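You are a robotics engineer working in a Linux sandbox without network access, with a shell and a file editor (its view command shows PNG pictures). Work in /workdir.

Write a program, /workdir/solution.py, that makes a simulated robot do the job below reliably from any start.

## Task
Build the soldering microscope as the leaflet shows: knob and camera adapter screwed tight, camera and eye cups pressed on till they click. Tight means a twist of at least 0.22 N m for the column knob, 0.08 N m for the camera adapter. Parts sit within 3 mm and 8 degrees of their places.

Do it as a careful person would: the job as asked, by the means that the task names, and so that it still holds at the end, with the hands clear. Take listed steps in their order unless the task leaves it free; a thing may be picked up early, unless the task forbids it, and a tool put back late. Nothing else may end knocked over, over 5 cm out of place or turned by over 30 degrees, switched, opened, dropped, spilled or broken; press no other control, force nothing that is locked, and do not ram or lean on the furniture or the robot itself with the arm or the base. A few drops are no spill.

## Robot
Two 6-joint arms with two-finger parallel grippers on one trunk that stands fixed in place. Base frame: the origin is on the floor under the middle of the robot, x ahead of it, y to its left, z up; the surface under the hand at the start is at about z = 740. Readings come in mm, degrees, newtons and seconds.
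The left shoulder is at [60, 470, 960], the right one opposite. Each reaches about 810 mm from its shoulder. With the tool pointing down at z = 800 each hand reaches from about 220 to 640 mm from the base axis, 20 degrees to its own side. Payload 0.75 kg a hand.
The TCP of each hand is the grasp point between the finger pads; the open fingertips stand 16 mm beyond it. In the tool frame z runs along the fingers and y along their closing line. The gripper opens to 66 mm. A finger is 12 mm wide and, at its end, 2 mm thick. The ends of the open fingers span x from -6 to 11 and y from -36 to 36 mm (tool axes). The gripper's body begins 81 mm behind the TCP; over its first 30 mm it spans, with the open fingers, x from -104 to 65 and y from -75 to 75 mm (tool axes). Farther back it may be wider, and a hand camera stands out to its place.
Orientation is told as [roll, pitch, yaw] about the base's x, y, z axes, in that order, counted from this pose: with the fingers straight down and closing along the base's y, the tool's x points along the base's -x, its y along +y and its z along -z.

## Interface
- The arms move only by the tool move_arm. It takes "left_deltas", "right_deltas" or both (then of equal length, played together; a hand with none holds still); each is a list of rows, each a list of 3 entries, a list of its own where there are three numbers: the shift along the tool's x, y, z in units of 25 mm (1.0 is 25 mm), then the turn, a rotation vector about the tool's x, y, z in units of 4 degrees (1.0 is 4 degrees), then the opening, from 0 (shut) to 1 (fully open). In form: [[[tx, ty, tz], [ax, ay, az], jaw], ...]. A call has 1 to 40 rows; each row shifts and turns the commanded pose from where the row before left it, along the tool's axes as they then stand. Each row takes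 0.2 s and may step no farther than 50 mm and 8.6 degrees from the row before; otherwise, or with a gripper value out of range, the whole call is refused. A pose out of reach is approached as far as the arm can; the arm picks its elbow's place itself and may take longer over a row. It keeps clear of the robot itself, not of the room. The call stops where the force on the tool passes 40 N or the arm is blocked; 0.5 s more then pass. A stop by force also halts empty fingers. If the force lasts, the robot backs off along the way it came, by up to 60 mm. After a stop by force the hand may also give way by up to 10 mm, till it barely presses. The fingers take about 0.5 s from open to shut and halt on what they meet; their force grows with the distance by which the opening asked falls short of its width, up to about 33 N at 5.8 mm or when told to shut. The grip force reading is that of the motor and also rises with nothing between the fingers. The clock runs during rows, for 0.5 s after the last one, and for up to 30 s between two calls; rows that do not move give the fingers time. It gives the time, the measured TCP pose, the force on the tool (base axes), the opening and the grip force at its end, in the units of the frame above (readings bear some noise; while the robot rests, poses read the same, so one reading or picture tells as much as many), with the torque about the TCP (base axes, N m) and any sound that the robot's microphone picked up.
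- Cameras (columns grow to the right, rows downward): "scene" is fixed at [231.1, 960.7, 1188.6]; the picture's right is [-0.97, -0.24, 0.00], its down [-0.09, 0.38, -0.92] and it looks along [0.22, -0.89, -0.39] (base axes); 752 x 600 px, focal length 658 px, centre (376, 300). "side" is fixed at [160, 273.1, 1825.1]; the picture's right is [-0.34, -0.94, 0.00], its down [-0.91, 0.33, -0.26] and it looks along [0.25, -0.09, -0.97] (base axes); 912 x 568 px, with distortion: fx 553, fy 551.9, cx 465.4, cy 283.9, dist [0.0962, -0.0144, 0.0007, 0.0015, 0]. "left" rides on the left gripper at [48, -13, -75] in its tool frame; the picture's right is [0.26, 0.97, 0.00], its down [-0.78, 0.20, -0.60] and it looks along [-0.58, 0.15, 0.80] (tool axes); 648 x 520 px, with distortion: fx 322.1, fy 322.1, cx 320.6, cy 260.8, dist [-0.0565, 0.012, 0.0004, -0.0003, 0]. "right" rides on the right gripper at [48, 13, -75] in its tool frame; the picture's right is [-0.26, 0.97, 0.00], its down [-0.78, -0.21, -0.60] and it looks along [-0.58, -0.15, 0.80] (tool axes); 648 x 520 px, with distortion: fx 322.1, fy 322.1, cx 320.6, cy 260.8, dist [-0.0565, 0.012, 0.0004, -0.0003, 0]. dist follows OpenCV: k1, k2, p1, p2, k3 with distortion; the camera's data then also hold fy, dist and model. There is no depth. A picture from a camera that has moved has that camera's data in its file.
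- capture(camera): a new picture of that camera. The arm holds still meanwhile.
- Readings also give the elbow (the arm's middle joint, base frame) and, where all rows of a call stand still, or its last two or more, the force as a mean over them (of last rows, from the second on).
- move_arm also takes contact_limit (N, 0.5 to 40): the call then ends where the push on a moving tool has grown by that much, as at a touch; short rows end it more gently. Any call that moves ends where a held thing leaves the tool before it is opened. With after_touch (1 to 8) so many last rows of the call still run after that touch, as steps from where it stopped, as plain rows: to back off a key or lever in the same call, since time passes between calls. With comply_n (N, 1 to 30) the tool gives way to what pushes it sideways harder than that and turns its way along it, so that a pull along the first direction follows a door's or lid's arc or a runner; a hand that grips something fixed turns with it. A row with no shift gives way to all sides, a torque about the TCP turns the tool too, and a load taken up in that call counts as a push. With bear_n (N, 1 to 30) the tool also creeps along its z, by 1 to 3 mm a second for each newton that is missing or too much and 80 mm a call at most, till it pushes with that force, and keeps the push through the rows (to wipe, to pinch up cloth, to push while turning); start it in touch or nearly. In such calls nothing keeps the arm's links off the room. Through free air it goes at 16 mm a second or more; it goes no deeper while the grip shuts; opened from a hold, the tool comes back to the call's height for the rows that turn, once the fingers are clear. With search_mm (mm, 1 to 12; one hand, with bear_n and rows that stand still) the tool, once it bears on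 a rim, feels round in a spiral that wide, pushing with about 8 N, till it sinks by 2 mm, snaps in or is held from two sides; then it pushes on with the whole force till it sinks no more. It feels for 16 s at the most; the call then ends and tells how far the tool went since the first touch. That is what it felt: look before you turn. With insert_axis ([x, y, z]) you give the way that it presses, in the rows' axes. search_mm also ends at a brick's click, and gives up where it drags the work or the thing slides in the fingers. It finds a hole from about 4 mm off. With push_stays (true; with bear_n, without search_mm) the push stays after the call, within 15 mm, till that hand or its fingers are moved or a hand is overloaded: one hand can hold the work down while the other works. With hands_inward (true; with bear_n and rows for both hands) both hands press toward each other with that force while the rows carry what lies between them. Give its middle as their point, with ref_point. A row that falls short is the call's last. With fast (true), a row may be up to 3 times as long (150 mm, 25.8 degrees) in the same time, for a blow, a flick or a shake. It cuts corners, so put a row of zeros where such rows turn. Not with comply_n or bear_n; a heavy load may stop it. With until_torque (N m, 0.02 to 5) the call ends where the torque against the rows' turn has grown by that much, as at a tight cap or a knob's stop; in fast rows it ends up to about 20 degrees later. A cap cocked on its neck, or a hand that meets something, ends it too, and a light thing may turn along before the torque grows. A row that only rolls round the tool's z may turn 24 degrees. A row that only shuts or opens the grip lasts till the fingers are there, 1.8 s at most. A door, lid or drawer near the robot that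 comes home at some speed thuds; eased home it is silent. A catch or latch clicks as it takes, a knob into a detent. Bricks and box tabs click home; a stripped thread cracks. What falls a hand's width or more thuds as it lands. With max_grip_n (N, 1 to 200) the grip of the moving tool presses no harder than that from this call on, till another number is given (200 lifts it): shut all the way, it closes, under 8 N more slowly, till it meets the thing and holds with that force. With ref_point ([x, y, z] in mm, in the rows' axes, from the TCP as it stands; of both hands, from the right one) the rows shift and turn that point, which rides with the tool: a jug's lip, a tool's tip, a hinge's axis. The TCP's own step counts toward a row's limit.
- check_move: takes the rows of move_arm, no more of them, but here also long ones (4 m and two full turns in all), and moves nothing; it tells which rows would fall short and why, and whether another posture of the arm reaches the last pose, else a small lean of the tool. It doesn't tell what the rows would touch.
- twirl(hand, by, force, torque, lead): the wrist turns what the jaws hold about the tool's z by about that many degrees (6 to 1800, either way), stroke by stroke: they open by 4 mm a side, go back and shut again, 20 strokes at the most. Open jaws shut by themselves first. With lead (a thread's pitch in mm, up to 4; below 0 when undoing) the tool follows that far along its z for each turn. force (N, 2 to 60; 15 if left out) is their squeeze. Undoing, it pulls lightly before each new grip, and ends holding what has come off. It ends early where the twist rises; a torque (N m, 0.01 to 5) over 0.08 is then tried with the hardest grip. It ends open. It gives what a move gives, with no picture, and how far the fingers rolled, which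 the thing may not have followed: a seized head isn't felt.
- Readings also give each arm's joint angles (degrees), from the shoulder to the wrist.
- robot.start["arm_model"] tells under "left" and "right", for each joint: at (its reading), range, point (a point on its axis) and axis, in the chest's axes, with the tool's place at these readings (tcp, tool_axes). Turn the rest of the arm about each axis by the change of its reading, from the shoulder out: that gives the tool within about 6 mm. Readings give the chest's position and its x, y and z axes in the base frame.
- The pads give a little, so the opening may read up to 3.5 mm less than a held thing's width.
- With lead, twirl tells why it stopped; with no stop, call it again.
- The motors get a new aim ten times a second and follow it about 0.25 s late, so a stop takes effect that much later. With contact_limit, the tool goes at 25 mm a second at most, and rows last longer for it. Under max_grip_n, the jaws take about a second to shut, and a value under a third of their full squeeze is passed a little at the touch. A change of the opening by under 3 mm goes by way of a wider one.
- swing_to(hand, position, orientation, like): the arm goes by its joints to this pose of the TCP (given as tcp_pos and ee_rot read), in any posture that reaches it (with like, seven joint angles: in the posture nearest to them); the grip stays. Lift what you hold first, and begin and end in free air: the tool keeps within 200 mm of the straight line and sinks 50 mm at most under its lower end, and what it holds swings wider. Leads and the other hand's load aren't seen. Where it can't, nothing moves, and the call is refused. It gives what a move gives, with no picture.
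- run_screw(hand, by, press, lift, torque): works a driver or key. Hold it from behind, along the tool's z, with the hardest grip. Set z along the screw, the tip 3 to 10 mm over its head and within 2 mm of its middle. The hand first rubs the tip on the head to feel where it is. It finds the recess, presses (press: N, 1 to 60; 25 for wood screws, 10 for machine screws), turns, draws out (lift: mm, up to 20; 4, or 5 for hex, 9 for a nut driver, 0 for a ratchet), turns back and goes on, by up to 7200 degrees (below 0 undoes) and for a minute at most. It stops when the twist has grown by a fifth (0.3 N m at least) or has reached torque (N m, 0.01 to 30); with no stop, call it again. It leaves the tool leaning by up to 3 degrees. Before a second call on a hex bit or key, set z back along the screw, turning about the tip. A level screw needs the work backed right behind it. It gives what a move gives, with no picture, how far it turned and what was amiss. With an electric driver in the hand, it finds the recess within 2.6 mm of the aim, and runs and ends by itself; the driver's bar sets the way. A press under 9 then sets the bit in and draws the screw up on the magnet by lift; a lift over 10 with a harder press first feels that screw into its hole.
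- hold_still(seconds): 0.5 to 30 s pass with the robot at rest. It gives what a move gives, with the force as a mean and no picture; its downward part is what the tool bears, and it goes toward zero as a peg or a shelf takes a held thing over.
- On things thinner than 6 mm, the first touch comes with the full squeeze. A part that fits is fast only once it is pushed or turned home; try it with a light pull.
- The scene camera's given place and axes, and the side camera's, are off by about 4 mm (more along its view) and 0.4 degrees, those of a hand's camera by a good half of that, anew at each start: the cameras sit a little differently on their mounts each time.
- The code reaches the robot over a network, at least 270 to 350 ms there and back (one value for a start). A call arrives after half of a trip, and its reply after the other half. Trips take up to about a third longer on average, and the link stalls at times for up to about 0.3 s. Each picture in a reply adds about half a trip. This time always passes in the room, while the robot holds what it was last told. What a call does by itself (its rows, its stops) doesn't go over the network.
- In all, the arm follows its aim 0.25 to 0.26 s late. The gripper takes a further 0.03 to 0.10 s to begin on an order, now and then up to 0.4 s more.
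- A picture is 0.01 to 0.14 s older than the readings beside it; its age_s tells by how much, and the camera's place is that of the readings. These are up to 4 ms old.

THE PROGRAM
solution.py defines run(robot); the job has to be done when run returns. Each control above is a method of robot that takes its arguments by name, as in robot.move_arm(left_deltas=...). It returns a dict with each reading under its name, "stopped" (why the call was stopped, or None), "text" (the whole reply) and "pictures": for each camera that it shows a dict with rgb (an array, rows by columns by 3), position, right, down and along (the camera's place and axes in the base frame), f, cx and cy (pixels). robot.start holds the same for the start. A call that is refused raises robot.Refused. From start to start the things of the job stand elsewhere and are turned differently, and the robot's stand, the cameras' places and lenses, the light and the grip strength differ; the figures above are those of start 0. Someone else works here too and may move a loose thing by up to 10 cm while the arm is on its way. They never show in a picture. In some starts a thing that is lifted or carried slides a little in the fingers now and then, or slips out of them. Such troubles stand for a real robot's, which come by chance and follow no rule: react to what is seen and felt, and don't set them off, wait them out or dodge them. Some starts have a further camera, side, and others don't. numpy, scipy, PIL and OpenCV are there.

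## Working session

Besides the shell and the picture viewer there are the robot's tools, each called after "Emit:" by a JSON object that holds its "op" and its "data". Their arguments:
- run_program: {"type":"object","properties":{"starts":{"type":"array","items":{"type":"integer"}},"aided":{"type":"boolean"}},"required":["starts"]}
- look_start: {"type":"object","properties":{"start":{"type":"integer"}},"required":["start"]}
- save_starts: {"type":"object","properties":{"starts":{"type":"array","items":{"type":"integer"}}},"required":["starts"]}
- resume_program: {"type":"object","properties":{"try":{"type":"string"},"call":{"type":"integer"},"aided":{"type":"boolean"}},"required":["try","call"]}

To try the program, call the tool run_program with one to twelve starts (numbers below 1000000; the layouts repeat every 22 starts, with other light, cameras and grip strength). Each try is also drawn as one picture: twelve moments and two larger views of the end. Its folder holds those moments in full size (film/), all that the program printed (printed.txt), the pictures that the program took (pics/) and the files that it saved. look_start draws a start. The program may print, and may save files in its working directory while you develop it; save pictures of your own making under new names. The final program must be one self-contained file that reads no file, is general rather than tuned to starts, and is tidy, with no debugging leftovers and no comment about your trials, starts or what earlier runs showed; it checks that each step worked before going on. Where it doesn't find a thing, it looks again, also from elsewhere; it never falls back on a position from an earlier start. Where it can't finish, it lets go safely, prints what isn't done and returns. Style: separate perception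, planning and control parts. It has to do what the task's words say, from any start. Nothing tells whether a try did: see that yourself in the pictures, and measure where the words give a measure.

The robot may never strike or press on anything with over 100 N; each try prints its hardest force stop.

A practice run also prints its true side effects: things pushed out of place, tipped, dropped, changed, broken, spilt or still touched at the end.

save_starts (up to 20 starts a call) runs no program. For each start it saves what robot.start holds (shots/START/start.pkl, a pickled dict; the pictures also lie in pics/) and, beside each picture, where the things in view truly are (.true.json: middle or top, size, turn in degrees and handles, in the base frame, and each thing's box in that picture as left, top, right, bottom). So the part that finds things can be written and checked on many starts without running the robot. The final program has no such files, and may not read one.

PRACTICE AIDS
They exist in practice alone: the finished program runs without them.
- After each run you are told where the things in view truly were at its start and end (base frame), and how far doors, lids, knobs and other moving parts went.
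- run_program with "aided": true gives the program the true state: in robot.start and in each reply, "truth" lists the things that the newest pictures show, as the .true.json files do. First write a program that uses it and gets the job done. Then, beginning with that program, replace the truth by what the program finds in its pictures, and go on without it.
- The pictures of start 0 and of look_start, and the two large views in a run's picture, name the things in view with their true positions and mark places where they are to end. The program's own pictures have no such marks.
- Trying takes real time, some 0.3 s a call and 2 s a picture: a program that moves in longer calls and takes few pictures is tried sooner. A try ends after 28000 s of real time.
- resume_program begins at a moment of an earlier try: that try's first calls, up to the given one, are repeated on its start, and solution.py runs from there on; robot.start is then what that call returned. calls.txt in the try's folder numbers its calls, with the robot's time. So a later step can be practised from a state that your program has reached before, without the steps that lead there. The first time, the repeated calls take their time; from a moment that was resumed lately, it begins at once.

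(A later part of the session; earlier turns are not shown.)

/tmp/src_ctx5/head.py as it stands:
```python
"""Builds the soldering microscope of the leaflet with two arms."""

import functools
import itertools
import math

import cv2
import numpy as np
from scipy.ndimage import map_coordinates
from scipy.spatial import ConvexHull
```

```bash
cd /workdir && wc -l src/*.py dev/*.py && cat src/head.py src/a_geometry.py src/b_models.py
```

```text
   365 src/a_geometry.py
   303 src/b_models.py
   506 src/c_vision.py
   363 src/d_detect.py
   126 src/e_paths.py
   269 src/f_grasps.py
   200 src/g_control.py
   187 src/h_scene.py
    12 src/head.py
   292 src/i_job.py
   111 dev/ba.py
    60 dev/ba2.py
    54 dev/c.py
     4 dev/ed.py
    27 dev/f1.py
    55 dev/f2.py
    26 dev/g1.py
    14 dev/g2.py
    25 dev/geo.py
    26 dev/h1.py
    12 dev/ins.py
    21 dev/k1.py
    15 dev/k2.py
   105 dev/lib.py
     5 dev/load.py
    22 dev/m1.py
     9 dev/m2.py
    18 dev/m3.py
    16 dev/mont.py
    11 dev/o1.py
    15 dev/o2.py
    10 dev/o3.py
     8 dev/o4.py
    14 dev/o5.py
    10 dev/o6.py
    50 dev/pm.py
    15 dev/q1.py
    36 dev/rec.py
     7 dev/s1.py
    24 dev/s2.py
    28 dev/s3.py
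    29 dev/s4.py
     8 dev/s5.py
    17 dev/s6.py
    17 dev/s7.py
     6 dev/s8.py
    24 dev/state.py
    20 dev/t1.py
    19 dev/t2.py
    20 dev/t3.py
    17 dev/t4.py
    25 dev/t5.py
     7 dev/t6.py
    14 dev/t7.py
    14 dev/v.py
     7 dev/x1.py
     5 dev/x2.py
    12 dev/x3.py
     9 dev/x4.py
     9 dev/x5.py
    14 dev/z.py
  3769 total
"""Builds the soldering microscope of the leaflet with two arms."""

import copy
import functools
import itertools
import math

import cv2
import numpy as np
from scipy.ndimage import map_coordinates
from scipy.sparse.csgraph import dijkstra
from scipy.spatial import ConvexHull
# ======================================================================================
# Geometry: poses, solids and the arm's kinematics
# ======================================================================================

UP = np.array([0.0, 0.0, 1.0])


def rot_x(deg):
    c, s = math.cos(math.radians(deg)), math.sin(math.radians(deg))
    return np.array([[1, 0, 0], [0, c, -s], [0, s, c]])


def rot_y(deg):
    c, s = math.cos(math.radians(deg)), math.sin(math.radians(deg))
    return np.array([[c, 0, s], [0, 1, 0], [-s, 0, c]])


def rot_z(deg):
    c, s = math.cos(math.radians(deg)), math.sin(math.radians(deg))
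    return np.array([[c, -s, 0], [s, c, 0], [0, 0, 1]])


def turns_about(axis, degrees):
    """Rotation matrices about one axis by many angles."""
    x, y, z = axis
    cross, angles = np.array([[0, -z, y], [z, 0, -x], [-y, x, 0]]), np.radians(degrees)[..., None, None]
    return np.eye(3) + np.sin(angles) * cross + (1 - np.cos(angles)) * (cross @ cross)


def rot_vec(vector):
    """Rotation matrix of a rotation vector in degrees."""
    return cv2.Rodrigues(np.radians(np.asarray(vector, float)))[0]


def vec_of(rotation):
    """Rotation vector in degrees of a rotation matrix."""
    return np.degrees(cv2.Rodrigues(np.ascontiguousarray(rotation, float))[0].ravel())


def unit(v):
    v = np.asarray(v, float)
    return v / np.maximum(np.linalg.norm(v, axis=-1, keepdims=True), 1e-12)


def norm(v):
    return float(np.linalg.norm(v))


def angle_between(a, b):
    return math.degrees(math.acos(np.clip(unit(a) @ unit(b), -1, 1)))


def wrap(deg, period=360.0):
    return (deg + period / 2) % period - period / 2


def swing(a, b):
    """Smallest rotation that takes direction a to direction b."""
    axis = np.cross(a, b)
    if norm(axis) < 1e-9:
        axis = np.cross(a, [0.6, 0.8, 0.013])
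    return rot_vec(unit(axis) * angle_between(a, b))


def pose(position=(0, 0, 0), rotation=None):
    T = np.eye(4)
    T[:3, 3] = position
    if rotation is not None:
        T[:3, :3] = rotation
    return T


def inverse(T):
    return pose(-T[:3, :3].T @ T[:3, 3], T[:3, :3].T)


def apply(T, points):
    return np.asarray(points, float) @ T[:3, :3].T + T[:3, 3]


def carried(poses, points):
    """Some points as each of many poses places them: (poses, points, 3)."""
    return np.c_[points, np.ones(len(points))].astype(np.float32) @ poses[:, :3].transpose(0, 2, 1).astype(np.float32)


def shifted(T, offset):
    return pose(T[:3, 3] + offset, T[:3, :3])


def nudged(T, twist):
    """T shifted by twist[:3] (mm) and turned about its origin by twist[3:] (degrees), base axes."""
    return pose(T[:3, 3] + twist[:3], rot_vec(twist[3:6]) @ T[:3, :3])


def twist_between(A, B):
    """The twist that nudges pose A to pose B."""
    return np.r_[B[:3, 3] - A[:3, 3], vec_of(B[:3, :3] @ A[:3, :3].T)]


def turned_about(T, point, rotation):
    return pose(point + rotation @ (T[:3, 3] - point), rotation @ T[:3, :3])


def yaw_of(T):
    return math.degrees(math.atan2(T[1, 0] - T[0, 1], T[0, 0] + T[1, 1]))


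def tube(r, z0, z1, colour, bore=0.0, at=(0, 0, 0), turn=None, top=None):
    """A cylinder or tube along z of a frame placed by `at` and `turn`."""
    frame = pose(at, turn) @ pose((0, 0, (z0 + z1) / 2))
    return [(False, frame, (r, bore, (z1 - z0) / 2), colour, top or colour)]


def box(x, y, z, colour, at=(0, 0, 0), turn=None, top=None):
    """A box that spans the ranges x, y and z of a frame placed by `at` and `turn`."""
    spans = np.array([x, y, z], float)
    frame = pose(at, turn) @ pose(spans.mean(1))
    return [(True, frame, np.abs(spans[:, 1] - spans[:, 0]) / 2, colour, top or colour)]


def slab(x, y, z, r, colour, top=None):
    """A box whose upright edges are rounded."""
    pieces = box((x[0] + r, x[1] - r), y, z, colour, top=top)
    pieces += box(x, (y[0] + r, y[1] - r), z, colour, top=top)
    for cx in (x[0] + r, x[1] - r):
        for cy in (y[0] + r, y[1] - r):
            pieces += tube(r, z[0], z[1], colour, at=(cx, cy, 0), top=top)
    return pieces


class Solid:
    """A union of boxes and tubes, with the colours of their sides and tops."""

    def __init__(self, is_box, frames, sizes, sides, tops):
        self.is_box, self.frames, self.sizes = is_box, frames, sizes
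        self.sides, self.tops = sides, tops
        self.half = np.where(is_box[:, None], sizes, sizes[:, [0, 0, 2]])
        self.reach = np.where(is_box, np.linalg.norm(sizes, axis=1), np.hypot(sizes[:, 0], sizes[:, 2]))

    @staticmethod
    def of(pieces):
        columns = list(zip(*pieces))
        return Solid(np.array(columns[0], bool), *(np.array(c, float) for c in columns[1:]))

    @staticmethod
    def union(solids):
        return Solid(*(np.concatenate(c) for c in zip(*(s.columns() for s in solids))))

    def columns(self):
        return self.is_box, self.frames, self.sizes, self.sides, self.tops

    def __len__(self):
        return len(self.is_box)

    def placed(self, T):
        return Solid(self.is_box, T @ self.frames, self.sizes, self.sides, self.tops)

    def subset(self, keep):
        return Solid(*(c[keep] for c in self.columns()))

    def bounding_planes(self):
        """For each piece, the planes of the box round it."""
        normals = np.concatenate([self.frames[:, :3, :3], -self.frames[:, :3, :3]], 2).transpose(0, 2, 1)
        offsets = -np.einsum("mpi,mi->mp", normals, self.frames[:, :3, 3]) - np.tile(self.half, 2)
        return list(np.concatenate([normals, offsets[..., None]], 2))

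    def local(self, points):
        """Points in the frame of each piece: (pieces, points, 3)."""
        return (points[None] - self.frames[:, None, :3, 3]) @ self.frames[:, :3, :3]

    def piece_distances(self, points):
        """Signed distance of each point from each piece: (pieces, points)."""
        p = np.abs(self.local(points))
        gap = p - self.sizes[:, None]
        round_ = ~self.is_box
        radius = np.hypot(p[round_, :, 0], p[round_, :, 1])
        bore = self.sizes[round_, 1:2]
        gap[round_, :, 0] = radius - self.sizes[round_, 0:1]
        gap[round_, :, 1] = np.where(bore > 0, bore - radius, -1e3)
        outside = np.maximum(gap, 0)
        return np.sqrt(np.einsum("mnk,mnk->mn", outside, outside)) + np.minimum(gap.max(2), 0)

    def distance(self, points, limit=60.0):
        """Signed distance of each point from the solid, cut off at limit."""
        low, high = points.min(0), points.max(0)
        extent = np.einsum("mij,mj->mi", np.abs(self.frames[:, :3, :3]), self.half) + limit
        centres = self.frames[:, :3, 3]
        near = ((centres + extent > low) & (centres - extent < high)).all(1)
        if not near.any():
            return np.full(len(points), limit)
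        return np.minimum(self.subset(near).piece_distances(points).min(0), limit)

    def cast(self, origin, rays):
        """First hit of unit rays: depth (inf for none), piece and outward normal."""
        count = len(rays)
        depth, piece, normal = np.full(count, np.inf), np.full(count, -1), np.zeros((count, 3))
        towards = self.frames[:, :3, 3] - origin
        ahead = towards @ rays.T
        miss = (towards ** 2).sum(1)[:, None] - ahead ** 2
        m, n = np.nonzero((miss < self.reach[:, None] ** 2) & (ahead > -self.reach[:, None]))
        if not len(m):
            return depth, piece, normal
        axes = self.frames[m, :3, :3]
        o = np.einsum("mi,mij->mj", -towards, self.frames[:, :3, :3])[m]
        d = np.einsum("ni,nij->nj", rays[n], axes)
        d[np.abs(d) < 1e-9] = 1e-9
        size, is_box = self.sizes[m], self.is_box[m]
        margin = size / np.abs(d)
        enter, leave = -o / d - margin, -o / d + margin
        a = d[:, 0] ** 2 + d[:, 1] ** 2
        middle = -(o[:, 0] * d[:, 0] + o[:, 1] * d[:, 1]) / a
        closest = o[:, 0] ** 2 + o[:, 1] ** 2 - a * middle ** 2
        outer = np.sqrt(np.maximum(size[:, 0] ** 2 - closest, 0) / a)
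        inner = np.sqrt(np.maximum(size[:, 1] ** 2 - closest, 0) / a)
        enter[~is_box, :2] = (middle - outer)[~is_box, None]
        leave[~is_box, :2] = (middle + outer)[~is_box, None]
        face, t = enter.argmax(1), enter.max(1)
        in_bore = ~is_box & (np.abs(t - middle) < inner)
        t = np.where(in_bore, middle + inner, t)
        hit = np.nonzero((t < leave.min(1)) & (t > 1.0))[0]
        hit = hit[np.argsort(-t[hit])]
        chosen = np.full(count, -1)
        chosen[n[hit]] = hit
        seen = chosen >= 0
        k = chosen[seen]
        local = -np.sign(d[k]) * np.eye(3)[face[k]]
        curved = ~is_box[k] & ((face[k] < 2) | in_bore[k])
        radial = unit((o[k] + d[k] * t[k, None]) * [1, 1, 0]) * np.where(in_bore[k], -1, 1)[:, None]
        local[curved] = radial[curved]
        depth[seen], piece[seen] = t[k], m[k]
        normal[seen] = np.einsum("nij,nj->ni", axes[k], local)
        return depth, piece, normal

    def outline(self, eye, spacings):
        """Points on the edges and, seen from eye, on the contours: piece, scaled place, tangent."""
        pieces, places, tangents = [], [], []

        def add(index, place, tangent):
            pieces.append(np.full(len(place), index))
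            places.append(place)
            tangents.append(np.broadcast_to(tangent, place.shape))

        def along(half, spacing):
            count = int(np.clip(2 * half / spacing, 1, 60))
            return (np.arange(count) + 0.5) / count * 2 - 1

        eyes = self.local(np.asarray(eye)[None])[:, 0]
        for index, (is_box, size, spacing) in enumerate(zip(self.is_box, self.sizes, spacings)):
            if is_box:
                for axis in range(3):
                    if size[axis] < spacing / 2:
                        continue
                    run = along(size[axis], spacing)
                    place = np.empty((4, len(run), 3))
                    place[:, :, axis] = run
                    place[:, :, (axis + 1) % 3] = [[1], [1], [-1], [-1]]
                    place[:, :, (axis + 2) % 3] = [[1], [-1], [1], [-1]]
                    add(index, place.reshape(-1, 3), np.eye(3)[axis])
                continue
            for share in (1.0, size[1] / size[0])[:1 + int(size[1] > 0)]:
                count = int(np.clip(2 * math.pi * size[0] * share / spacing, 10, 72))
                turn = np.arange(count) * (2 * math.pi / count)
                c, s = np.cos(turn), np.sin(turn)
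                for end in (1.0, -1.0) if size[2] > 0.3 else (1.0,):
                    add(index, np.stack([c * share, s * share, 0 * c + end], 1), np.stack([-s, c, 0 * c], 1))
            distance = math.hypot(*eyes[index, :2])
            if distance > size[0] and size[2] > spacing / 3:
                run = along(size[2], spacing)
                for sign in (1, -1):
                    turn = math.atan2(eyes[index, 1], eyes[index, 0]) + sign * math.acos(size[0] / distance)
                    add(index, np.stack([0 * run + math.cos(turn), 0 * run + math.sin(turn), run], 1), UP)
        return np.concatenate(pieces), np.concatenate(places), np.concatenate(tangents)

    def points_at(self, piece, place):
        frames = self.frames[piece]
        return np.einsum("nij,nj->ni", frames[:, :3, :3], place * self.half[piece]) + frames[:, :3, 3]

    def skin(self, spacing):
        """Points spread over the edges and flanks of the solid."""
        points = [self.points_at(*self.outline(eye, [spacing] * len(self))[:2])
                  for eye in ([900, 0, 0], [0, 900, 0], [640, 640, 0], [640, -640, 0])]
        points = np.concatenate(points)
        points = points[self.distance(points) > -0.3]
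        return points[np.unique(np.round(points / (0.7 * spacing)), axis=0, return_index=True)[1]]


class Field:
    """The distance from solids, up to 25 mm, on a grid, for rating many poses at once."""

    def __init__(self, low, high, cell):
        self.low, self.cell = np.array(low, np.float32), cell
        self.grid = np.full(np.ceil((high - self.low) / cell).astype(int), 125, np.int8)

    def plus(self, solid):
        """This field with a further solid in it."""
        field = copy.deepcopy(self)
        extents = np.einsum("mij,mj->mi", np.abs(solid.frames[:, :3, :3]), solid.half) + 25
        for index, (centre, extent) in enumerate(zip(solid.frames[:, :3, 3], extents)):
            first, last = (np.clip(np.ceil((centre + sign * extent - self.low) / self.cell), 0, self.grid.shape).astype(int)
                           for sign in (-1, 1))
            for x in range(first[0], last[0], 16):
                window = np.s_[x:min(x + 16, last[0]), first[1]:last[1], first[2]:last[2]]
                cells = np.mgrid[window]
                distances = solid.subset([index]).piece_distances(cells.reshape(3, -1).T * self.cell + self.low)
                field.grid[window] = np.clip(np.rint(5 * distances.reshape(cells.shape[1:])), -100, field.grid[window])
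        return field

    def coarse(self, points):
        cells = ((points - self.low) / self.cell + 0.5).astype(np.int32)
        return self.grid.take(np.ravel_multi_index(np.moveaxis(cells, -1, 0), self.grid.shape, mode="clip")) / np.float32(5)

    def fine(self, points):
        cells = np.moveaxis((points - self.low) / self.cell, -1, 0)
        return map_coordinates(self.grid, cells, np.float32, order=1, mode="nearest") / 5


HANDS = ("left", "right")
SIDE = {"left": 1.0, "right": -1.0}
OTHER = {"left": "right", "right": "left"}
TOOL_DOWN = np.diag([-1.0, 1.0, -1.0])
UPPER_ARM, FOREARM, WRIST_TO_TCP = np.array([60.0, 0.0, 300.0]), 300.0, 199.7
JOINT_LOW = np.array([-175.0, -104.0, 2.0, -175.0, -105.0, -175.0])
< truncated lines 398-458 >
...drum(r, z0, z1, colour, bevels, **place):
    """A cylinder whose lower and upper rim are bevelled."""
    pieces = tube(r, z0 + bevels[0], z1 - bevels[1], colour, **place)
    for bevel, span in zip(bevels, ((z0, z0 + bevels[0] + 1), (z1 - bevels[1] - 1, z1))):
        pieces += tube(r - bevel, *span, colour, **place) if bevel else []
    return pieces


class Kind:
    """A kind of thing: its shape, the turn after which it looks alike, whether it fits upside down too, and where."""

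    def __init__(self, name, pieces, period=0.0, reversible=False, mouth=(0, 0, 0)):
        self.name, self.solid, self.period, self.reversible = name, Solid.of(pieces), period, reversible
        self.mouth, self.skin = np.array(mouth, float), self.solid.skin(5.0)
        self.middle = (self.skin.min(0) + self.skin.max(0)) / 2
        self.radius = float(np.linalg.norm(self.skin - self.middle, axis=1).max())
        a, b, c = self.solid.sizes.T
        volumes = np.where(self.solid.is_box, 4 * a * b, math.pi * (a * a - b * b)) * c
        self.centre, self.weight = volumes @ self.solid.frames[:, :3, 3] / volumes.sum(), 2e-5 * volumes.sum()

    @property
    def is_round(self):
        return self.period == 0

    def difference(self, a, b):
        """How far apart, at most, two poses put the points of the thing."""
        return np.linalg.norm(apply(a, self.skin) - apply(b, self.skin), axis=1).max()

    def rests(self):
        """The rotations in which the thing rests on a level surface, the upright one first."""
        points, downs = self.solid.skin(2.0) - self.centre, [-UP]
        hull = ConvexHull(points)
        points, facets = points[hull.vertices], hull.equations
        ring = np.array([rot_z(turn) @ rot_y(9) @ UP for turn in range(0, 360, 30)])
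        for facet in facets[np.argsort(-facets[:, 3])]:
            down = facet[:3]
            if (points @ swing(UP, down) @ ring.T).max(0).min() > -facet[3] + (-0.1 if self.is_round else 0.2):
                if self.is_round:
                    down = np.array([math.hypot(*down[:2]), 0, down[2]])
                down = -np.abs(down) if self.reversible else down
                if min(angle_between(down, other) for other in downs) > 35:
                    downs.append(down)
        return [np.eye(3)] + [swing(down, -UP) for down in downs[1:]]


def stand_pieces():
    outline, column = (BASE_X, (-BASE_Y, BASE_Y)), (COLUMN_X, 0, 0)
    pieces = slab(*outline, (MAT_TOP, 23), 17.6, BLACK) + slab(*outline, (23, BASE_TOP), 17.6, WHITE)
    pieces += box((-28.5, 28.5), (-50.5, 50.5), (BASE_TOP - 0.1, BASE_TOP + 0.02), BLACK)
    for side in (1, -1):
        pieces += tube(4, BASE_TOP, BASE_TOP + 14, MIRROR, at=(0, 69 * side, 0))
        pieces += tube(2.5, BASE_TOP, BASE_TOP + 8, MIRROR, at=(42, 34 * side, 0))
    pieces += tube(24, BASE_TOP, 33.7, BLACK, at=column) + tube(17, 33.7, 119.4, MIRROR, at=column)
    return pieces + tube(12, 119.4, 212, MIRROR, at=column) + tube(4, 212, 218.8, MIRROR, at=column)


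def focus_arm_pieces():
    pieces = tube(36.9, 0.3, 17.2, WHITE, 25.3) + tube(20.9, 0, 43.4, WHITE, 12.7, at=(COLUMN_X, 0, 0))
    pieces += box((44.6, 80.7), (-18.6, 18.6), (1.6, 38.4), WHITE) + box((28, 50), (-15.9, 15.9), (1.4, 16.7), WHITE)
    for roll in (90, -90):
        pieces += drum(17.8, 27.3, 43.9, BLACK, (0, 1.2), at=(63.1, 0, 20.7), turn=rot_x(roll))
    return pieces


def head_pieces():
    pieces = slab((-32.7, 25.2), (-51.9, 51.9), (8.7, 31.6), 10.2, WHITE) + tube(24.7, 0, 8.7, BLACK, 20.6)
    pieces += tube(11.2, 31.6, 36.8, MIRROR, at=(8.3, 0, 0)) + disc(7.9, 36.8, GLASS, 8.3)
    for side in (1, -1):
        pieces += tube(14.9, -8, 29.1, BLACK, 11.9, at=(-20.4, 33 * side, 31.6), turn=rot_y(-30))
    return pieces


MAT = Kind("mat", slab(MAT_X, (-MAT_Y, MAT_Y), (0, MAT_TOP), 8, BROWN, GREEN), period=360)
STAND = Kind("stand", stand_pieces(), period=360)
MAT_WITH_STAND = Kind("mat with stand", slab(MAT_X, (-MAT_Y, MAT_Y), (0, MAT_TOP), 8, BROWN, GREEN) + stand_pieces())
LEAFLET = Kind("leaflet", box((0, 4), (-212, 212), (0, 305), WHITE, turn=rot_y(30))
               + box((0, 180), (-212, 212), (-4, -1), WHITE), period=360)
PLATE = Kind("stage plate", box((-28, 28), (-50, 50), (0, 9), BLUE), period=180, reversible=True)
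CLIP = Kind("stage clip", tube(7, 0, 10, MIRROR, 3) + tube(7.9, 9.7, 15.3, MIRROR, top=GREY) + tube(6.9, 14, 16.3, MIRROR)
            + box((-46.1, -4), (-4.4, 4.4), (5.6, 6.4), MIRROR), period=360)
LAMP_HEAD = {"at": (3.2, 0, 50.4), "turn": rot_y(118.4)}
LAMP = Kind("spot lamp", tube(12.8, 0, 15.6, BLACK, 4.6) + tube(8.9, 15.6, 43.6, YELLOW)
            + drum(9.9, -15.6, 14.8, YELLOW, (2, 1), **LAMP_HEAD) + tube(8.5, 14.8, 14.85, MIRROR, **LAMP_HEAD), period=360)
RING_LIGHT = Kind("ring light", tube(42, 0.5, 15.4, BLACK, 23.9) + tube(19.9, 0, 23.6, BLACK, 12.7, at=(COLUMN_X, 0, 0))
                  + box((36, 83), (-13.7, 13.7), (0.5, 11.5), BLACK) + disc(5.1, 11.5, RED, 60.6),
                  period=360, mouth=(COLUMN_X, 0, 0))
LENS = Kind("guard lens", tube(22.7, 0, 10.1, BLACK) + tube(27.9, 10.1, 18.7, RED) + disc(20.9, 18.8, GLASS)
            + disc(9.3, 18.85, NAVY))
SLEEVE = Kind("spacer sleeve", tube(17.9, 0, 21.5, BRASS, 13), reversible=True)
FOCUS_ARM = Kind("focus arm", focus_arm_pieces(), period=360, mouth=(COLUMN_X, 0, 0))
WASHER = Kind("column washer", tube(18.8, 0, 3.5, BLACK, 13.1), reversible=True)
KNOB = Kind("column knob", tube(17.7, 0, 10.1, BLACK) + drum(19.8, 10.1, 23.9, BLACK, (0, 1.9)))
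ZOOM = Kind("zoom body", tube(24.4, 0, 32.3, BLACK) + tube(28.9, 32.3, 69.8, WHITE) + drum(19.8, 69.8, 78, MIRROR, (0, 1.2))
            + disc(14.8, 78, GLASS) + disc(6.7, 78.05, NAVY))
HEAD = Kind("prism head", head_pieces(), period=360)
ADAPTER = Kind("camera adapter", tube(15.5, 0, 6, MIRROR, 12) + drum(15.6, 6, 32.1, MIRROR, (0, 0.7)) + disc(12, 5.9, GLASS)
               + tube(11.5, 32.1, 37.9, BLACK) + disc(3.6, 37.9, NAVY))
CAMERA = Kind("camera", tube(16.9, 0, 7.5, BLACK, 12.2) + disc(12.2, 6.9, BLACK) + drum(22, 7, 33, BLUE, (1.5, 1.2))
              + sum((tube(22.04, z - 0.6, z + 0.6, BLACK, 21) for z in (20.2, 24.2, 28.2)), []))
EYEPIECE = Kind("eyepiece", tube(11.4, 0, 22, MIRROR) + tube(14.8, 22, 43.8, BLACK) + tube(14.85, 35.8, 38.2, YELLOW, 14)
                + drum(11.7, 43.8, 49.2, BLACK, (0, 1)) + disc(4.2, 49.2, NAVY))
CUP = Kind("eye cup", tube(17, 0, 12.9, BLACK, 12.2), reversible=True)
KIT = (PLATE, CLIP, CLIP, LAMP, LAMP, RING_LIGHT, LENS, SLEEVE, FOCUS_ARM, WASHER, KNOB, ZOOM, HEAD, ADAPTER,
       CAMERA, EYEPIECE, EYEPIECE, CUP, CUP)
TABLE = Solid.of(box((190, 1300), (-1200, 1200), (TABLE_Z - 40, TABLE_Z), WOOD))
TRUNK = Solid.of(box((-300, 195), (-610, 610), (760, 836), BLACK) + tube(60, 836, 990, BLACK, at=(60, 470, 0))
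                 + tube(60, 836, 990, BLACK, at=(60, -470, 0)))


def corners(x, y, z):
    return np.array(list(itertools.product(x, y, z)), float)


def hull_points(vertices, spacing):
    """Points spread over the convex hull of some vertices, the vertices included."""
    points = []
    for a, b, c in vertices[ConvexHull(vertices).simplices]:
        count = math.ceil(2 * max(norm(a - b), norm(b - c), norm(c - a)) / spacing)
        points += [a + (b - a) * i / count + (c - a) * j / count for i in range(count + 1) for j in range(count + 1 - i)]
    points = np.array(points)
    return np.r_[vertices, points[np.unique(np.round(points / spacing), axis=0, return_index=True)[1]]]


FULL_OPENING = 66.0
TIP_FRONT, TIP_BACK = np.array([8.38, 0.55, 17.5]), np.array([-1.59, 0.13, 16.46])
BACK_EDGE, FRONT_EDGE = np.array([-23.06, 5.91, -45.0]), np.array([16.91, 19.07, -25.0])
FINGER_HULLS = (
    np.array([TIP_FRONT, TIP_BACK, (8.4, 2, 15.5), (-1.6, 2, 15), (-25, 6, -50), (-25, 25, -50), (19, 5, -34),
              (19, 23, -34), (-22, 7, -58), (-22, 25, -58), (19, 7, -58), (19, 25, -58)]),
    np.array([(x, y, z) for y in (6, 26.5) for x, z in ((18, -34), (28, -43), (31, -49), (30, -56), (24, -62), (0, -58))]),
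    corners((-17, 24), (7, 33), (-98, -59)))
BODY_BOXES = (((-30, 31), (-75, 75), (-104, -96)), ((-28, 28), (-31, 31), (-145, -104)),
              ((-106, -28), (-23, 23), (-142, -97)), ((30, 66), (-24, 24), (-96, -72)))
FINGER_SKIN = np.concatenate([hull_points(h, s) for h, s in zip(FINGER_HULLS, (5.0, 10.0, 14.0))])
BODY_SKIN = np.concatenate([hull_points(corners(*spans), 16.0) for spans in BODY_BOXES])
FINGER_PLANES = [np.unique(ConvexHull(h).equations.round(5), axis=0) for h in FINGER_HULLS]
LINK_RADIUS = 38.0
WRIST_SKIN = np.array([rot_z(turn) @ (LINK_RADIUS, 0, z) for turn in range(0, 360, 45) for z in (-160, -185, -210)])


def both_fingers(points, opening):
    """Points of the finger on the +y side, given from its pad, for both fingers in the tool frame."""
    points = points + [0, opening / 2, 0]
    return np.r_[points, points * [1, -1, 1]]


def finger_blockers(tool, opening):
    """The fingers as convex bodies, each a set of planes in the base frame."""
    bodies = []
    for planes, side in itertools.product(FINGER_PLANES, (1, -1)):
        normals = (planes[:, :3] * [1, side, 1]) @ tool[:3, :3].T
        bodies.append(np.c_[normals, planes[:, 3] - planes[:, 1] * opening / 2 - normals @ tool[:3, 3]])
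    return bodies


def link_skin(joints, axes):
    """Points on the outside of the upper arm and the forearm, from the chains of many postures."""
    skins = []
    for first, shares in ((1, np.linspace(0.7, 1, 3)), (2, np.linspace(0.1, 1, 12))):
        a, b, across = joints[:, first, None], joints[:, first + 1, None], axes[:, first, None]
        under = np.cross(unit(b - a), across)
        skins += [a + (b - a) * shares[:, None] + LINK_RADIUS * (c * across + s * under)
                  for c, s in ((1, 0), (-1, 0), (0, 1), (0, -1), (0.7, 0.7), (-0.7, 0.7), (0.7, -0.7), (-0.7, -0.7))]
    return np.concatenate(skins, 1).astype(np.float32)


def arm_solid(hand, q, tool, opening):
    """An arm at the joint angles q with its hand at a pose; the first two pieces enclose the fingers."""
    _, elbow, wrist = chain(hand, q)[1][1:4]
    reach = opening / 2 + 33
    fingers = ((-25, 31), (-reach, reach), (-98, -30)), ((-14, 17), (10 - reach, reach - 10), (-30, 18))
    hand_ = [box(*spans, BLACK) for spans in fingers + BODY_BOXES]
    links = [tube(LINK_RADIUS, -LINK_RADIUS, norm(b - a) + past, BLACK, at=a, turn=swing(UP, b - a))
             for a, b, past in ((shoulder(hand), elbow, LINK_RADIUS), (elbow, wrist, LINK_RADIUS), (wrist, apply(tool, -140 * UP), 0))]
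    return Solid.union([Solid.of(sum(hand_, [])).placed(tool), Solid.of(sum(links, []))])


def nominal_mount(hand):
    """Pose of a hand's camera in the tool frame, by design."""
    s = SIDE[hand]
    u, _, vt = np.linalg.svd(np.array([[0.256 * s, 0.9667, 0], [-0.7757, 0.2053 * s, -0.5968],
                                       [-0.5769, 0.153 * s, 0.8024]]).T)
    return pose((47.7, -12.7 * s, -75.0), u @ vt)


def spread(shift, turn):
    """Covariance of a twist from the standard deviations of its shifts and turns."""
    return np.diag(np.r_[np.broadcast_to(shift, 3), np.broadcast_to(turn, 3)] ** 2.0 + 1e-8)


def moved_cov(cov, frame, point):
    """The covariance of a twist in a frame, as that of a twist about a point in base axes."""
    change = np.kron(np.eye(2), frame[:3, :3])
    change[:3, 3:] = np.radians(np.cross(frame[:3, :3].T, point - frame[:3, 3])).T
    return change @ cov @ change.T


def ground_height(x, y):
    """Height of the bench, the mat or the stand's base at places in the mat's frame."""
    on_mat = (x > MAT_X[0]) & (x < MAT_X[1]) & (np.abs(y) < MAT_Y)
    return np.where((x > BASE_X[0]) & (x < BASE_X[1]) & (np.abs(y) < BASE_Y), BASE_TOP, MAT_TOP * on_mat)


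class Thing:
    """A thing in the room; cov is that of a twist about its middle, None if its pose is certain."""

    def __init__(self, kind, where=None, cov=None):
        self.kind, self.pose, self.cov = kind, where, cov
        self.bearer, self.riders, self.shunned = None, [], []

    @property
    def seated(self):
        return self.bearer is not None

    @property
    def stack(self):
        """The thing and all that bears it."""
        return [self] + (self.bearer.stack if self.seated else [])

    @property
    def solid(self):
        return self.kind.solid.placed(self.pose)

    @property
    def middle(self):
        return apply(self.pose, self.kind.middle)

    def move_to(self, where):
        for rider in self.riders:
            rider.move_to(where @ inverse(self.pose) @ rider.pose)
        self.pose = where

    def nudge(self, twist):
        self.move_to(shifted(turned_about(self.pose, self.middle, rot_vec(twist[3:])), twist[:3]))

    def seat_on(self, bearer):
        self.bearer = bearer
        bearer.riders.append(self)


def is_level(thing, mat):
    """Whether a thing stands upright or upside down, all of it on one level."""
    x, y, _ = apply(inverse(mat) @ thing.pose, thing.kind.skin).T
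    return abs(thing.pose[2, 2]) > 0.999 and np.ptp(ground_height(x, y)) == 0


class World:
    """What is known about the table and the things on it."""

    def __init__(self):
        self.mat, self.stand, self.leaflet = Thing(MAT), Thing(STAND), Thing(LEAFLET)
        self.parts = [Thing(kind) for kind in KIT]
        self.clutter, self.fixtures = [], None

    def things(self):
        return [t for t in [self.mat, self.stand, self.leaflet] + self.parts if t.pose is not None]

    def seated(self):
        return [t for t in self.parts if t.seated]

    def solids(self, without=()):
        return [TABLE, TRUNK] + [t.solid for t in self.things() if t not in without]

    def obstacles(self, without=()):
        return Solid.union(self.solids(without) + self.clutter)

    def loosen(self, thing, shift=2.0):
        """Lets a loose thing's pose be fitted anew, as far as what it rests on allows."""
        level = is_level(thing, self.mat.pose)
        thing.cov = spread((shift, shift, 0.3), (0.3, 0.3, 1.5 * shift)) if level else spread((shift, shift, 0.7 * shift), 1.5 * shift)

    def steady(self, shaken):
        """Lets the stand and the seated parts be fitted anew; after a touch they may have slid or turned."""
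        self.stand.cov = spread((1, 1, 0), (0, 0, 0.5)) if shaken else None
        for thing in self.seated():
            play = spread(0.3, (0.2, 0.2, 2.0 if shaken else 0.4))
            thing.cov = moved_cov(play, thing.pose @ pose(thing.kind.mouth), thing.middle)

    def map_fixtures(self):
        fixtures = self.obstacles([self.stand, *self.parts])
        self.fixtures = Field((130, -720, TABLE_Z - 8), (820, 720, TABLE_Z + 600), 4.0).plus(fixtures)

    def field(self, without=(), further=()):
        solids = [t.solid for t in [self.stand, *self.parts] if t.pose is not None and t not in without]
        return self.fixtures.plus(Solid.union(solids + list(further)))
```

```bash
cd /workdir && cat src/i_job.py
```

```text
# ======================================================================================
# The job: building step by step
# ======================================================================================


class Mating:
    """A part on its way to its seat; its places are those of its mouth, in a frame at the mate's entrance."""

    def __init__(self, world, arm, step, move):
        self.world, self.arm, self.step = world, arm, step
        self.mouth = inverse(move.goal) @ step.goal(world) @ pose(step.mouth)

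    @property
    def gate(self):
        return self.step.goal(self.world) @ pose(self.step.mouth + self.step.travel * UP)

    @property
    def axis(self):
        return self.gate[:3, 2]

    @property
    def state(self):
        return inverse(self.gate) @ self.step.thing.pose @ self.mouth

    @property
    def offset(self):
        return self.state[:3, 3]

    @property
    def height(self):
        """How far the part is from its seat."""
        return self.offset[2] + self.step.travel

    @property
    def is_home(self):
        return abs(self.height) < 2 and norm(self.offset[:2]) < 2.2 and norm(vec_of(self.state[:3, :3])) < 6

    def has_entered(self, margin=0.0):
        """Whether the mate guides the part, or else the part is so close over it that it may be let go."""
        aside, depth = norm(self.offset[:2]), -self.offset[2] - margin
        if self.step.drop > self.step.travel:
            return aside < 0.55 + margin and depth > -1.5
        return aside < 2.5 and depth > min(1.8, 0.55 * self.step.travel)

    def place(self, height, aside=(0, 0), turn=None):
        """The part's pose with its mouth at some height over the entrance."""
        return self.gate @ pose((*aside, height), turn) @ inverse(self.mouth)

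    def tool(self, height, aside=(0, 0), turn=None):
        return self.place(height, aside, turn) @ inverse(self.arm.hold.place)

    def n(self, *a):
        note(*a, self.offset, f"h {self.height:.1f}", vec_of(self.state[:3, :3]), "F", self.arm.force, self.arm.stopped or "", self.arm.sound)


class Builder:
    """Takes the steps of the leaflet one by one; one arm works while the other watches or is parked."""

    ATTEMPTS = 7

    def __init__(self, robot):
        self.shop, self.steps = Workshop(robot), leaflet_steps()
        self.world, self.arms = self.shop.world, self.shop.arms
        self.move, self.astray = None, None

    def planner(self, thing):
        return Planner(self.world, {hand: arm.calibration for hand, arm in self.arms.items()}, thing)

    def plan(self, step):
        """Chooses the part for a step and its next carry."""
        things = [t for t in self.world.parts if t.kind is step.kind and not t.seated and t.pose is not None]
        options = [(*self.planner(thing).plan(step), thing) for thing in things]
        _, move, thing = min(options, key=lambda option: option[0], default=(0, None, None))
        if move is None:
            raise Setback(f"there is no {step.kind.name} in reach")
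        step.thing, self.move = thing, move
        return move

    def lose(self, thing, why):
        self.astray, thing.pose = thing.middle, None
        return Setback(f"the {thing.kind.name} {why}")

    def inspect(self, arm, thing, earlier=()):
        """Looks at a loose part and at those round it, and notes which are no longer there."""
        others = [t for t in self.world.parts if t.pose is not None and not t.seated and t is not thing]
        others = sorted(others, key=lambda t: norm(t.middle - thing.middle))[:0 if earlier else 3]
        for loose in (thing, *others):
            self.world.loosen(loose, 2.0 if loose is thing else 0.7)
        fit = self.shop.look(arm, [thing, *others], earlier=earlier)
        note("inspect", thing, fit, *[f"{t.kind.name} {fit.tally([t])}" for t in others])
        for loose in (thing, *others):
            if fit.misses(loose, fit.views[:1], 0.45 if loose is thing else 0.25):
                raise self.lose(loose, "is not where it was")
        return fit.views[0]

    def pick(self, thing, move):
        """Takes a part up; returns the arm, or None if the part lies otherwise than was thought."""
        shop, planned = self.shop, thing.pose
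        arm = shop.take_arm(move.hand)
        arm.jaw = move.opening / FULL_OPENING

        def tool(back):
            return thing.pose @ move.grip @ pose(-back * UP)

        sight, side = (tool(0) @ arm.calibration.mount)[:3, 2], tool(0)[:3, 1]
        slant = sight * [0.7, 0.7, 1] + side * math.copysign(0.6, side @ (thing.middle - shoulder(arm.hand))) - 0.2 * UP
        shop.face(arm, thing.middle, np.add((150, 200, 280), thing.kind.radius), slant, arm.calibration.joints(tool(30)))
        far = self.inspect(arm, thing)
        if thing.kind.difference(planned, thing.pose) > 6:
            return None
        shop.go(arm, [tool(back) for back in (45, 60, 80)])
        if norm(arm.tool[:3, 3] - tool(0)[:3, 3]) > 54:
            arm.glide(tool(45), 10.0)
        run_up = RunUp(arm, tool(10), -tool(0)[:3, 2])
        run_up.to(tool(28))
        arm.learn(tool(28), 0.9)
        self.inspect(arm, thing, [far])
        for _ in range(3):
            run_up.to(tool(0))
            miss = twist_between(tool(0), arm.tool)[:3]
            note("in", miss)
            if norm(miss) < 1.6 or arm.stopped:
                break
            arm.learn(tool(0), 0.7)
        if norm(miss) > 3.5:
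            raise Setback(f"the fingers do not get round the {thing.kind.name}")
        grip = inverse(arm.tool) @ thing.pose
        arm.set_jaw(0, 5)
        note("shut", move.width, arm.opening)
        if not -4.5 < arm.opening - move.width < 2.5:
            raise Setback(f"the fingers have not closed on the {thing.kind.name}")
        arm.hold = Hold(thing, shifted(grip, [0, -apply(grip, move.grip[:3, 3])[1], 0]), move.contact)
        arm.glide(shifted(arm.tool, move.lift))
        before = arm.hold.place
        note("held", thing, self.look(arm), twist_between(before, arm.hold.place))
        return arm

    def look(self, arm, helper=None, shaken=False):
        """Looks at a held part, and makes sure that it is still there."""
        fit = self.shop.look(arm, (), helper, shaken=shaken)
        if arm.opening < self.move.width - 6:
            raise Setback(f"the {arm.held.kind.name} has slipped from the fingers")
        return fit

    def let_go(self, arm):
        arm.relax()
        thing, arm.hold = arm.held, None
        arm.set_jaw(self.move.opening, 4)
        arm.glide(arm.tool @ pose(-38 * UP), 10.0)
        return thing

    def set_down(self, arm, goal):
        def tool(rise):
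            return shifted(goal, rise * UP) @ inverse(arm.hold.place)

        self.shop.go(arm, [tool(rise) for rise in (30, 50, 80)])
        self.look(arm)
        arm.glide(tool(-1.0), 7.0)
        for _ in range(2):
            if arm.held.pose[2, 3] > goal[2, 3] + 1.5:
                arm.glide(tool(-2.0), 3.0)
        note("down", twist_between(tool(0), arm.tool), arm.force)
        self.inspect(arm, self.let_go(arm))

    def hover(self, arm, mating):
        """Brings a held part's mouth close over its mate; returns the run-up, and the arm that watches if one can."""
        shop, thing = self.shop, arm.held
        shop.go(arm, [mating.tool(height) for height in (30, 45)])
        mating.n("above", thing, self.look(arm))
        helper = shop.watch(arm, mating.gate[:3, 3] + 8 * mating.axis)
        run_up = RunUp(arm, mating.tool(0), mating.axis)
        for height, gain in ((15, 0.9), (4, 0.7)):
            run_up.to(mating.tool(height))
            arm.learn(mating.tool(height), gain)
            mating.n("hover", thing, self.look(arm, helper))
        checkpoint(self, f"{self.steps.index(mating.step)}hover", (mating, helper, run_up))
        return run_up, helper

    def enter(self, arm, mating, run_up, helper):
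        """Dips a part's mouth at its mate till it goes in."""
        step, thing = mating.step, arm.held
        random = np.random.default_rng(0)
        for attempt in range(14):
            aside = random.normal(size=2) * 0.06 * attempt * (step.drop < step.travel)
            run_up.to(mating.tool(-min(5.0, step.travel + 1), aside))
            mating.n("try", aside)
            if mating.has_entered(0.4) or attempt % 3 == 1:
                mating.n("look", thing, self.look(arm, helper, True))
                if mating.has_entered():
                    return
            arm.learn(mating.tool(0, aside), 0.6, mating.axis)
        raise Setback(f"the {thing.kind.name} does not go in")

    def slide_home(self, arm, mating, helper):
        """Lowers a part along its mate in short moves, backing off where it sticks, and presses it lightly home."""
        step, sticks = mating.step, 0
        while mating.height > 4 and sticks < 3:
            depth = max(mating.offset[2] - 20, 1 - step.travel)
            arm.press(mating.tool(depth), step=6.0)
            mating.n("slid")
            if mating.offset[2] > depth + 5 or norm(mating.offset[:2]) > 4:
                sticks += 1
                arm.press(mating.tool(mating.offset[2] + 2))
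                mating.n("stuck", step.thing, self.look(arm, helper, True))
        for _ in range(2 * (sticks < 3)):
            if mating.height > step.drop + 0.3:
                arm.press(mating.tool(-step.travel - 1.5), -3 * mating.axis)
                mating.n("pressed")

    def confirm(self, arm, mating, helper):
        """Looks at a part that was let go, if need be from elsewhere too, and makes sure that it sits in its place."""
        step, thing = mating.step, mating.step.thing
        tilts = [None] + [rot_vec(rot_z(turn) @ (10, 0, 0)) for turn in (0, 90, 180, 270)]
        for turn in (None, 40, -40):
            thing.pose, thing.cov = mating.place(-step.travel), spread(1.5, 2.0)
            if turn is not None:
                sight = rot_z(turn) @ unit((thing.middle - shoulder(arm.hand)) * [1, 1, 0]) - 0.6 * UP
                self.shop.face(arm, thing.middle, np.add((130, 180, 250), thing.kind.radius), sight)
            fit = self.shop.look(arm, [thing], helper, shaken=True)
            mating.n("left", thing, fit)
            if fit.support(thing) > 0.6 and mating.is_home:
                return thing.seat_on(step.bearer(self.world))
        places = [mating.place(height, turn=tilt) for height in np.linspace(-step.travel, 0, 3) for tilt in tilts]
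        if best_place(thing, places, spread(2.5, 4.0), fit.views, self.world) < 0.5:
            raise self.lose(thing, "is not in its place")
        mating.n("found")
        raise Setback(f"the {thing.kind.name} does not sit right")

    def insert(self, arm, step, move):
        mating = Mating(self.world, arm, step, move)
        run_up, helper = self.hover(arm, mating)
        if step.torque or step.clicks:
            raise SystemExit
        self.enter(arm, mating, run_up, helper)
        checkpoint(self, f"{self.steps.index(step)}in", (mating, helper))
        self.slide_home(arm, mating, helper)
        self.let_go(arm)
        self.confirm(arm, mating, helper)

    def recover(self, step):
        """Gets the hands free after a setback."""
        for arm in self.arms.values():
            if arm.held is not None and arm.opening < self.move.width - 6:
                self.lose(arm.held, "has fallen")
                arm.hold = None
            if arm.held is not None:
                arm.relax()
                arm.glide(shifted(arm.tool, step.way_out(self.world, arm.held, 20.0)))
                self.shop.park(arm.partner)
                self.look(arm)
                self.set_down(arm, self.planner(arm.held).put_away(arm.hand, arm.hold.place, self.move))
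            elif arm.jaw == 0 or self.shop.space(arm).gap(arm.q) < 5:
                self.let_go(arm)

    def find_strays(self, step, attempt):
        def is_missing():
            return any(t.kind is step.kind and t.pose is None for t in self.world.parts)

        if self.astray is not None:
            point, self.astray = self.astray, None
            self.shop.search(point, 45 * attempt)
            note("searched", [t.kind.name for t in self.world.parts if t.pose is None])
        if is_missing():
            self.shop.search(None, 70 * (attempt + 1))
            note("surveyed", [t.kind.name for t in self.world.parts if t.pose is None])

    def carry(self, step):
        """Carries a part for a step to its seat, by way of the bench if need be."""
        for _ in range(6):
            move = self.plan(step)
            note("==", step.kind.name, move.hand, move.is_final, angle_between((move.goal @ move.grip)[:3, 2], -UP))
            arm = self.pick(step.thing, move)
            if arm is not None:
                checkpoint(self, f"{self.steps.index(step)}held")
                if move.is_final:
                    return self.insert(arm, step, move)
                self.set_down(arm, move.goal)
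        raise Setback(f"the {step.kind.name} does not get to its place")

    def do(self, step):
        for attempt in range(self.ATTEMPTS):
            try:
                if attempt:
                    self.recover(step)
                self.find_strays(step, attempt)
                return self.carry(step)
            except Setback as setback:
                note("SETBACK", setback)
                print(f"Trying again: {setback}.")
                if self.move is not None and step.thing is not None and step.thing.pose is not None:
                    step.thing.shunned.append(self.move)
        raise Setback(f"the {step.kind.name} could not be fitted")
```

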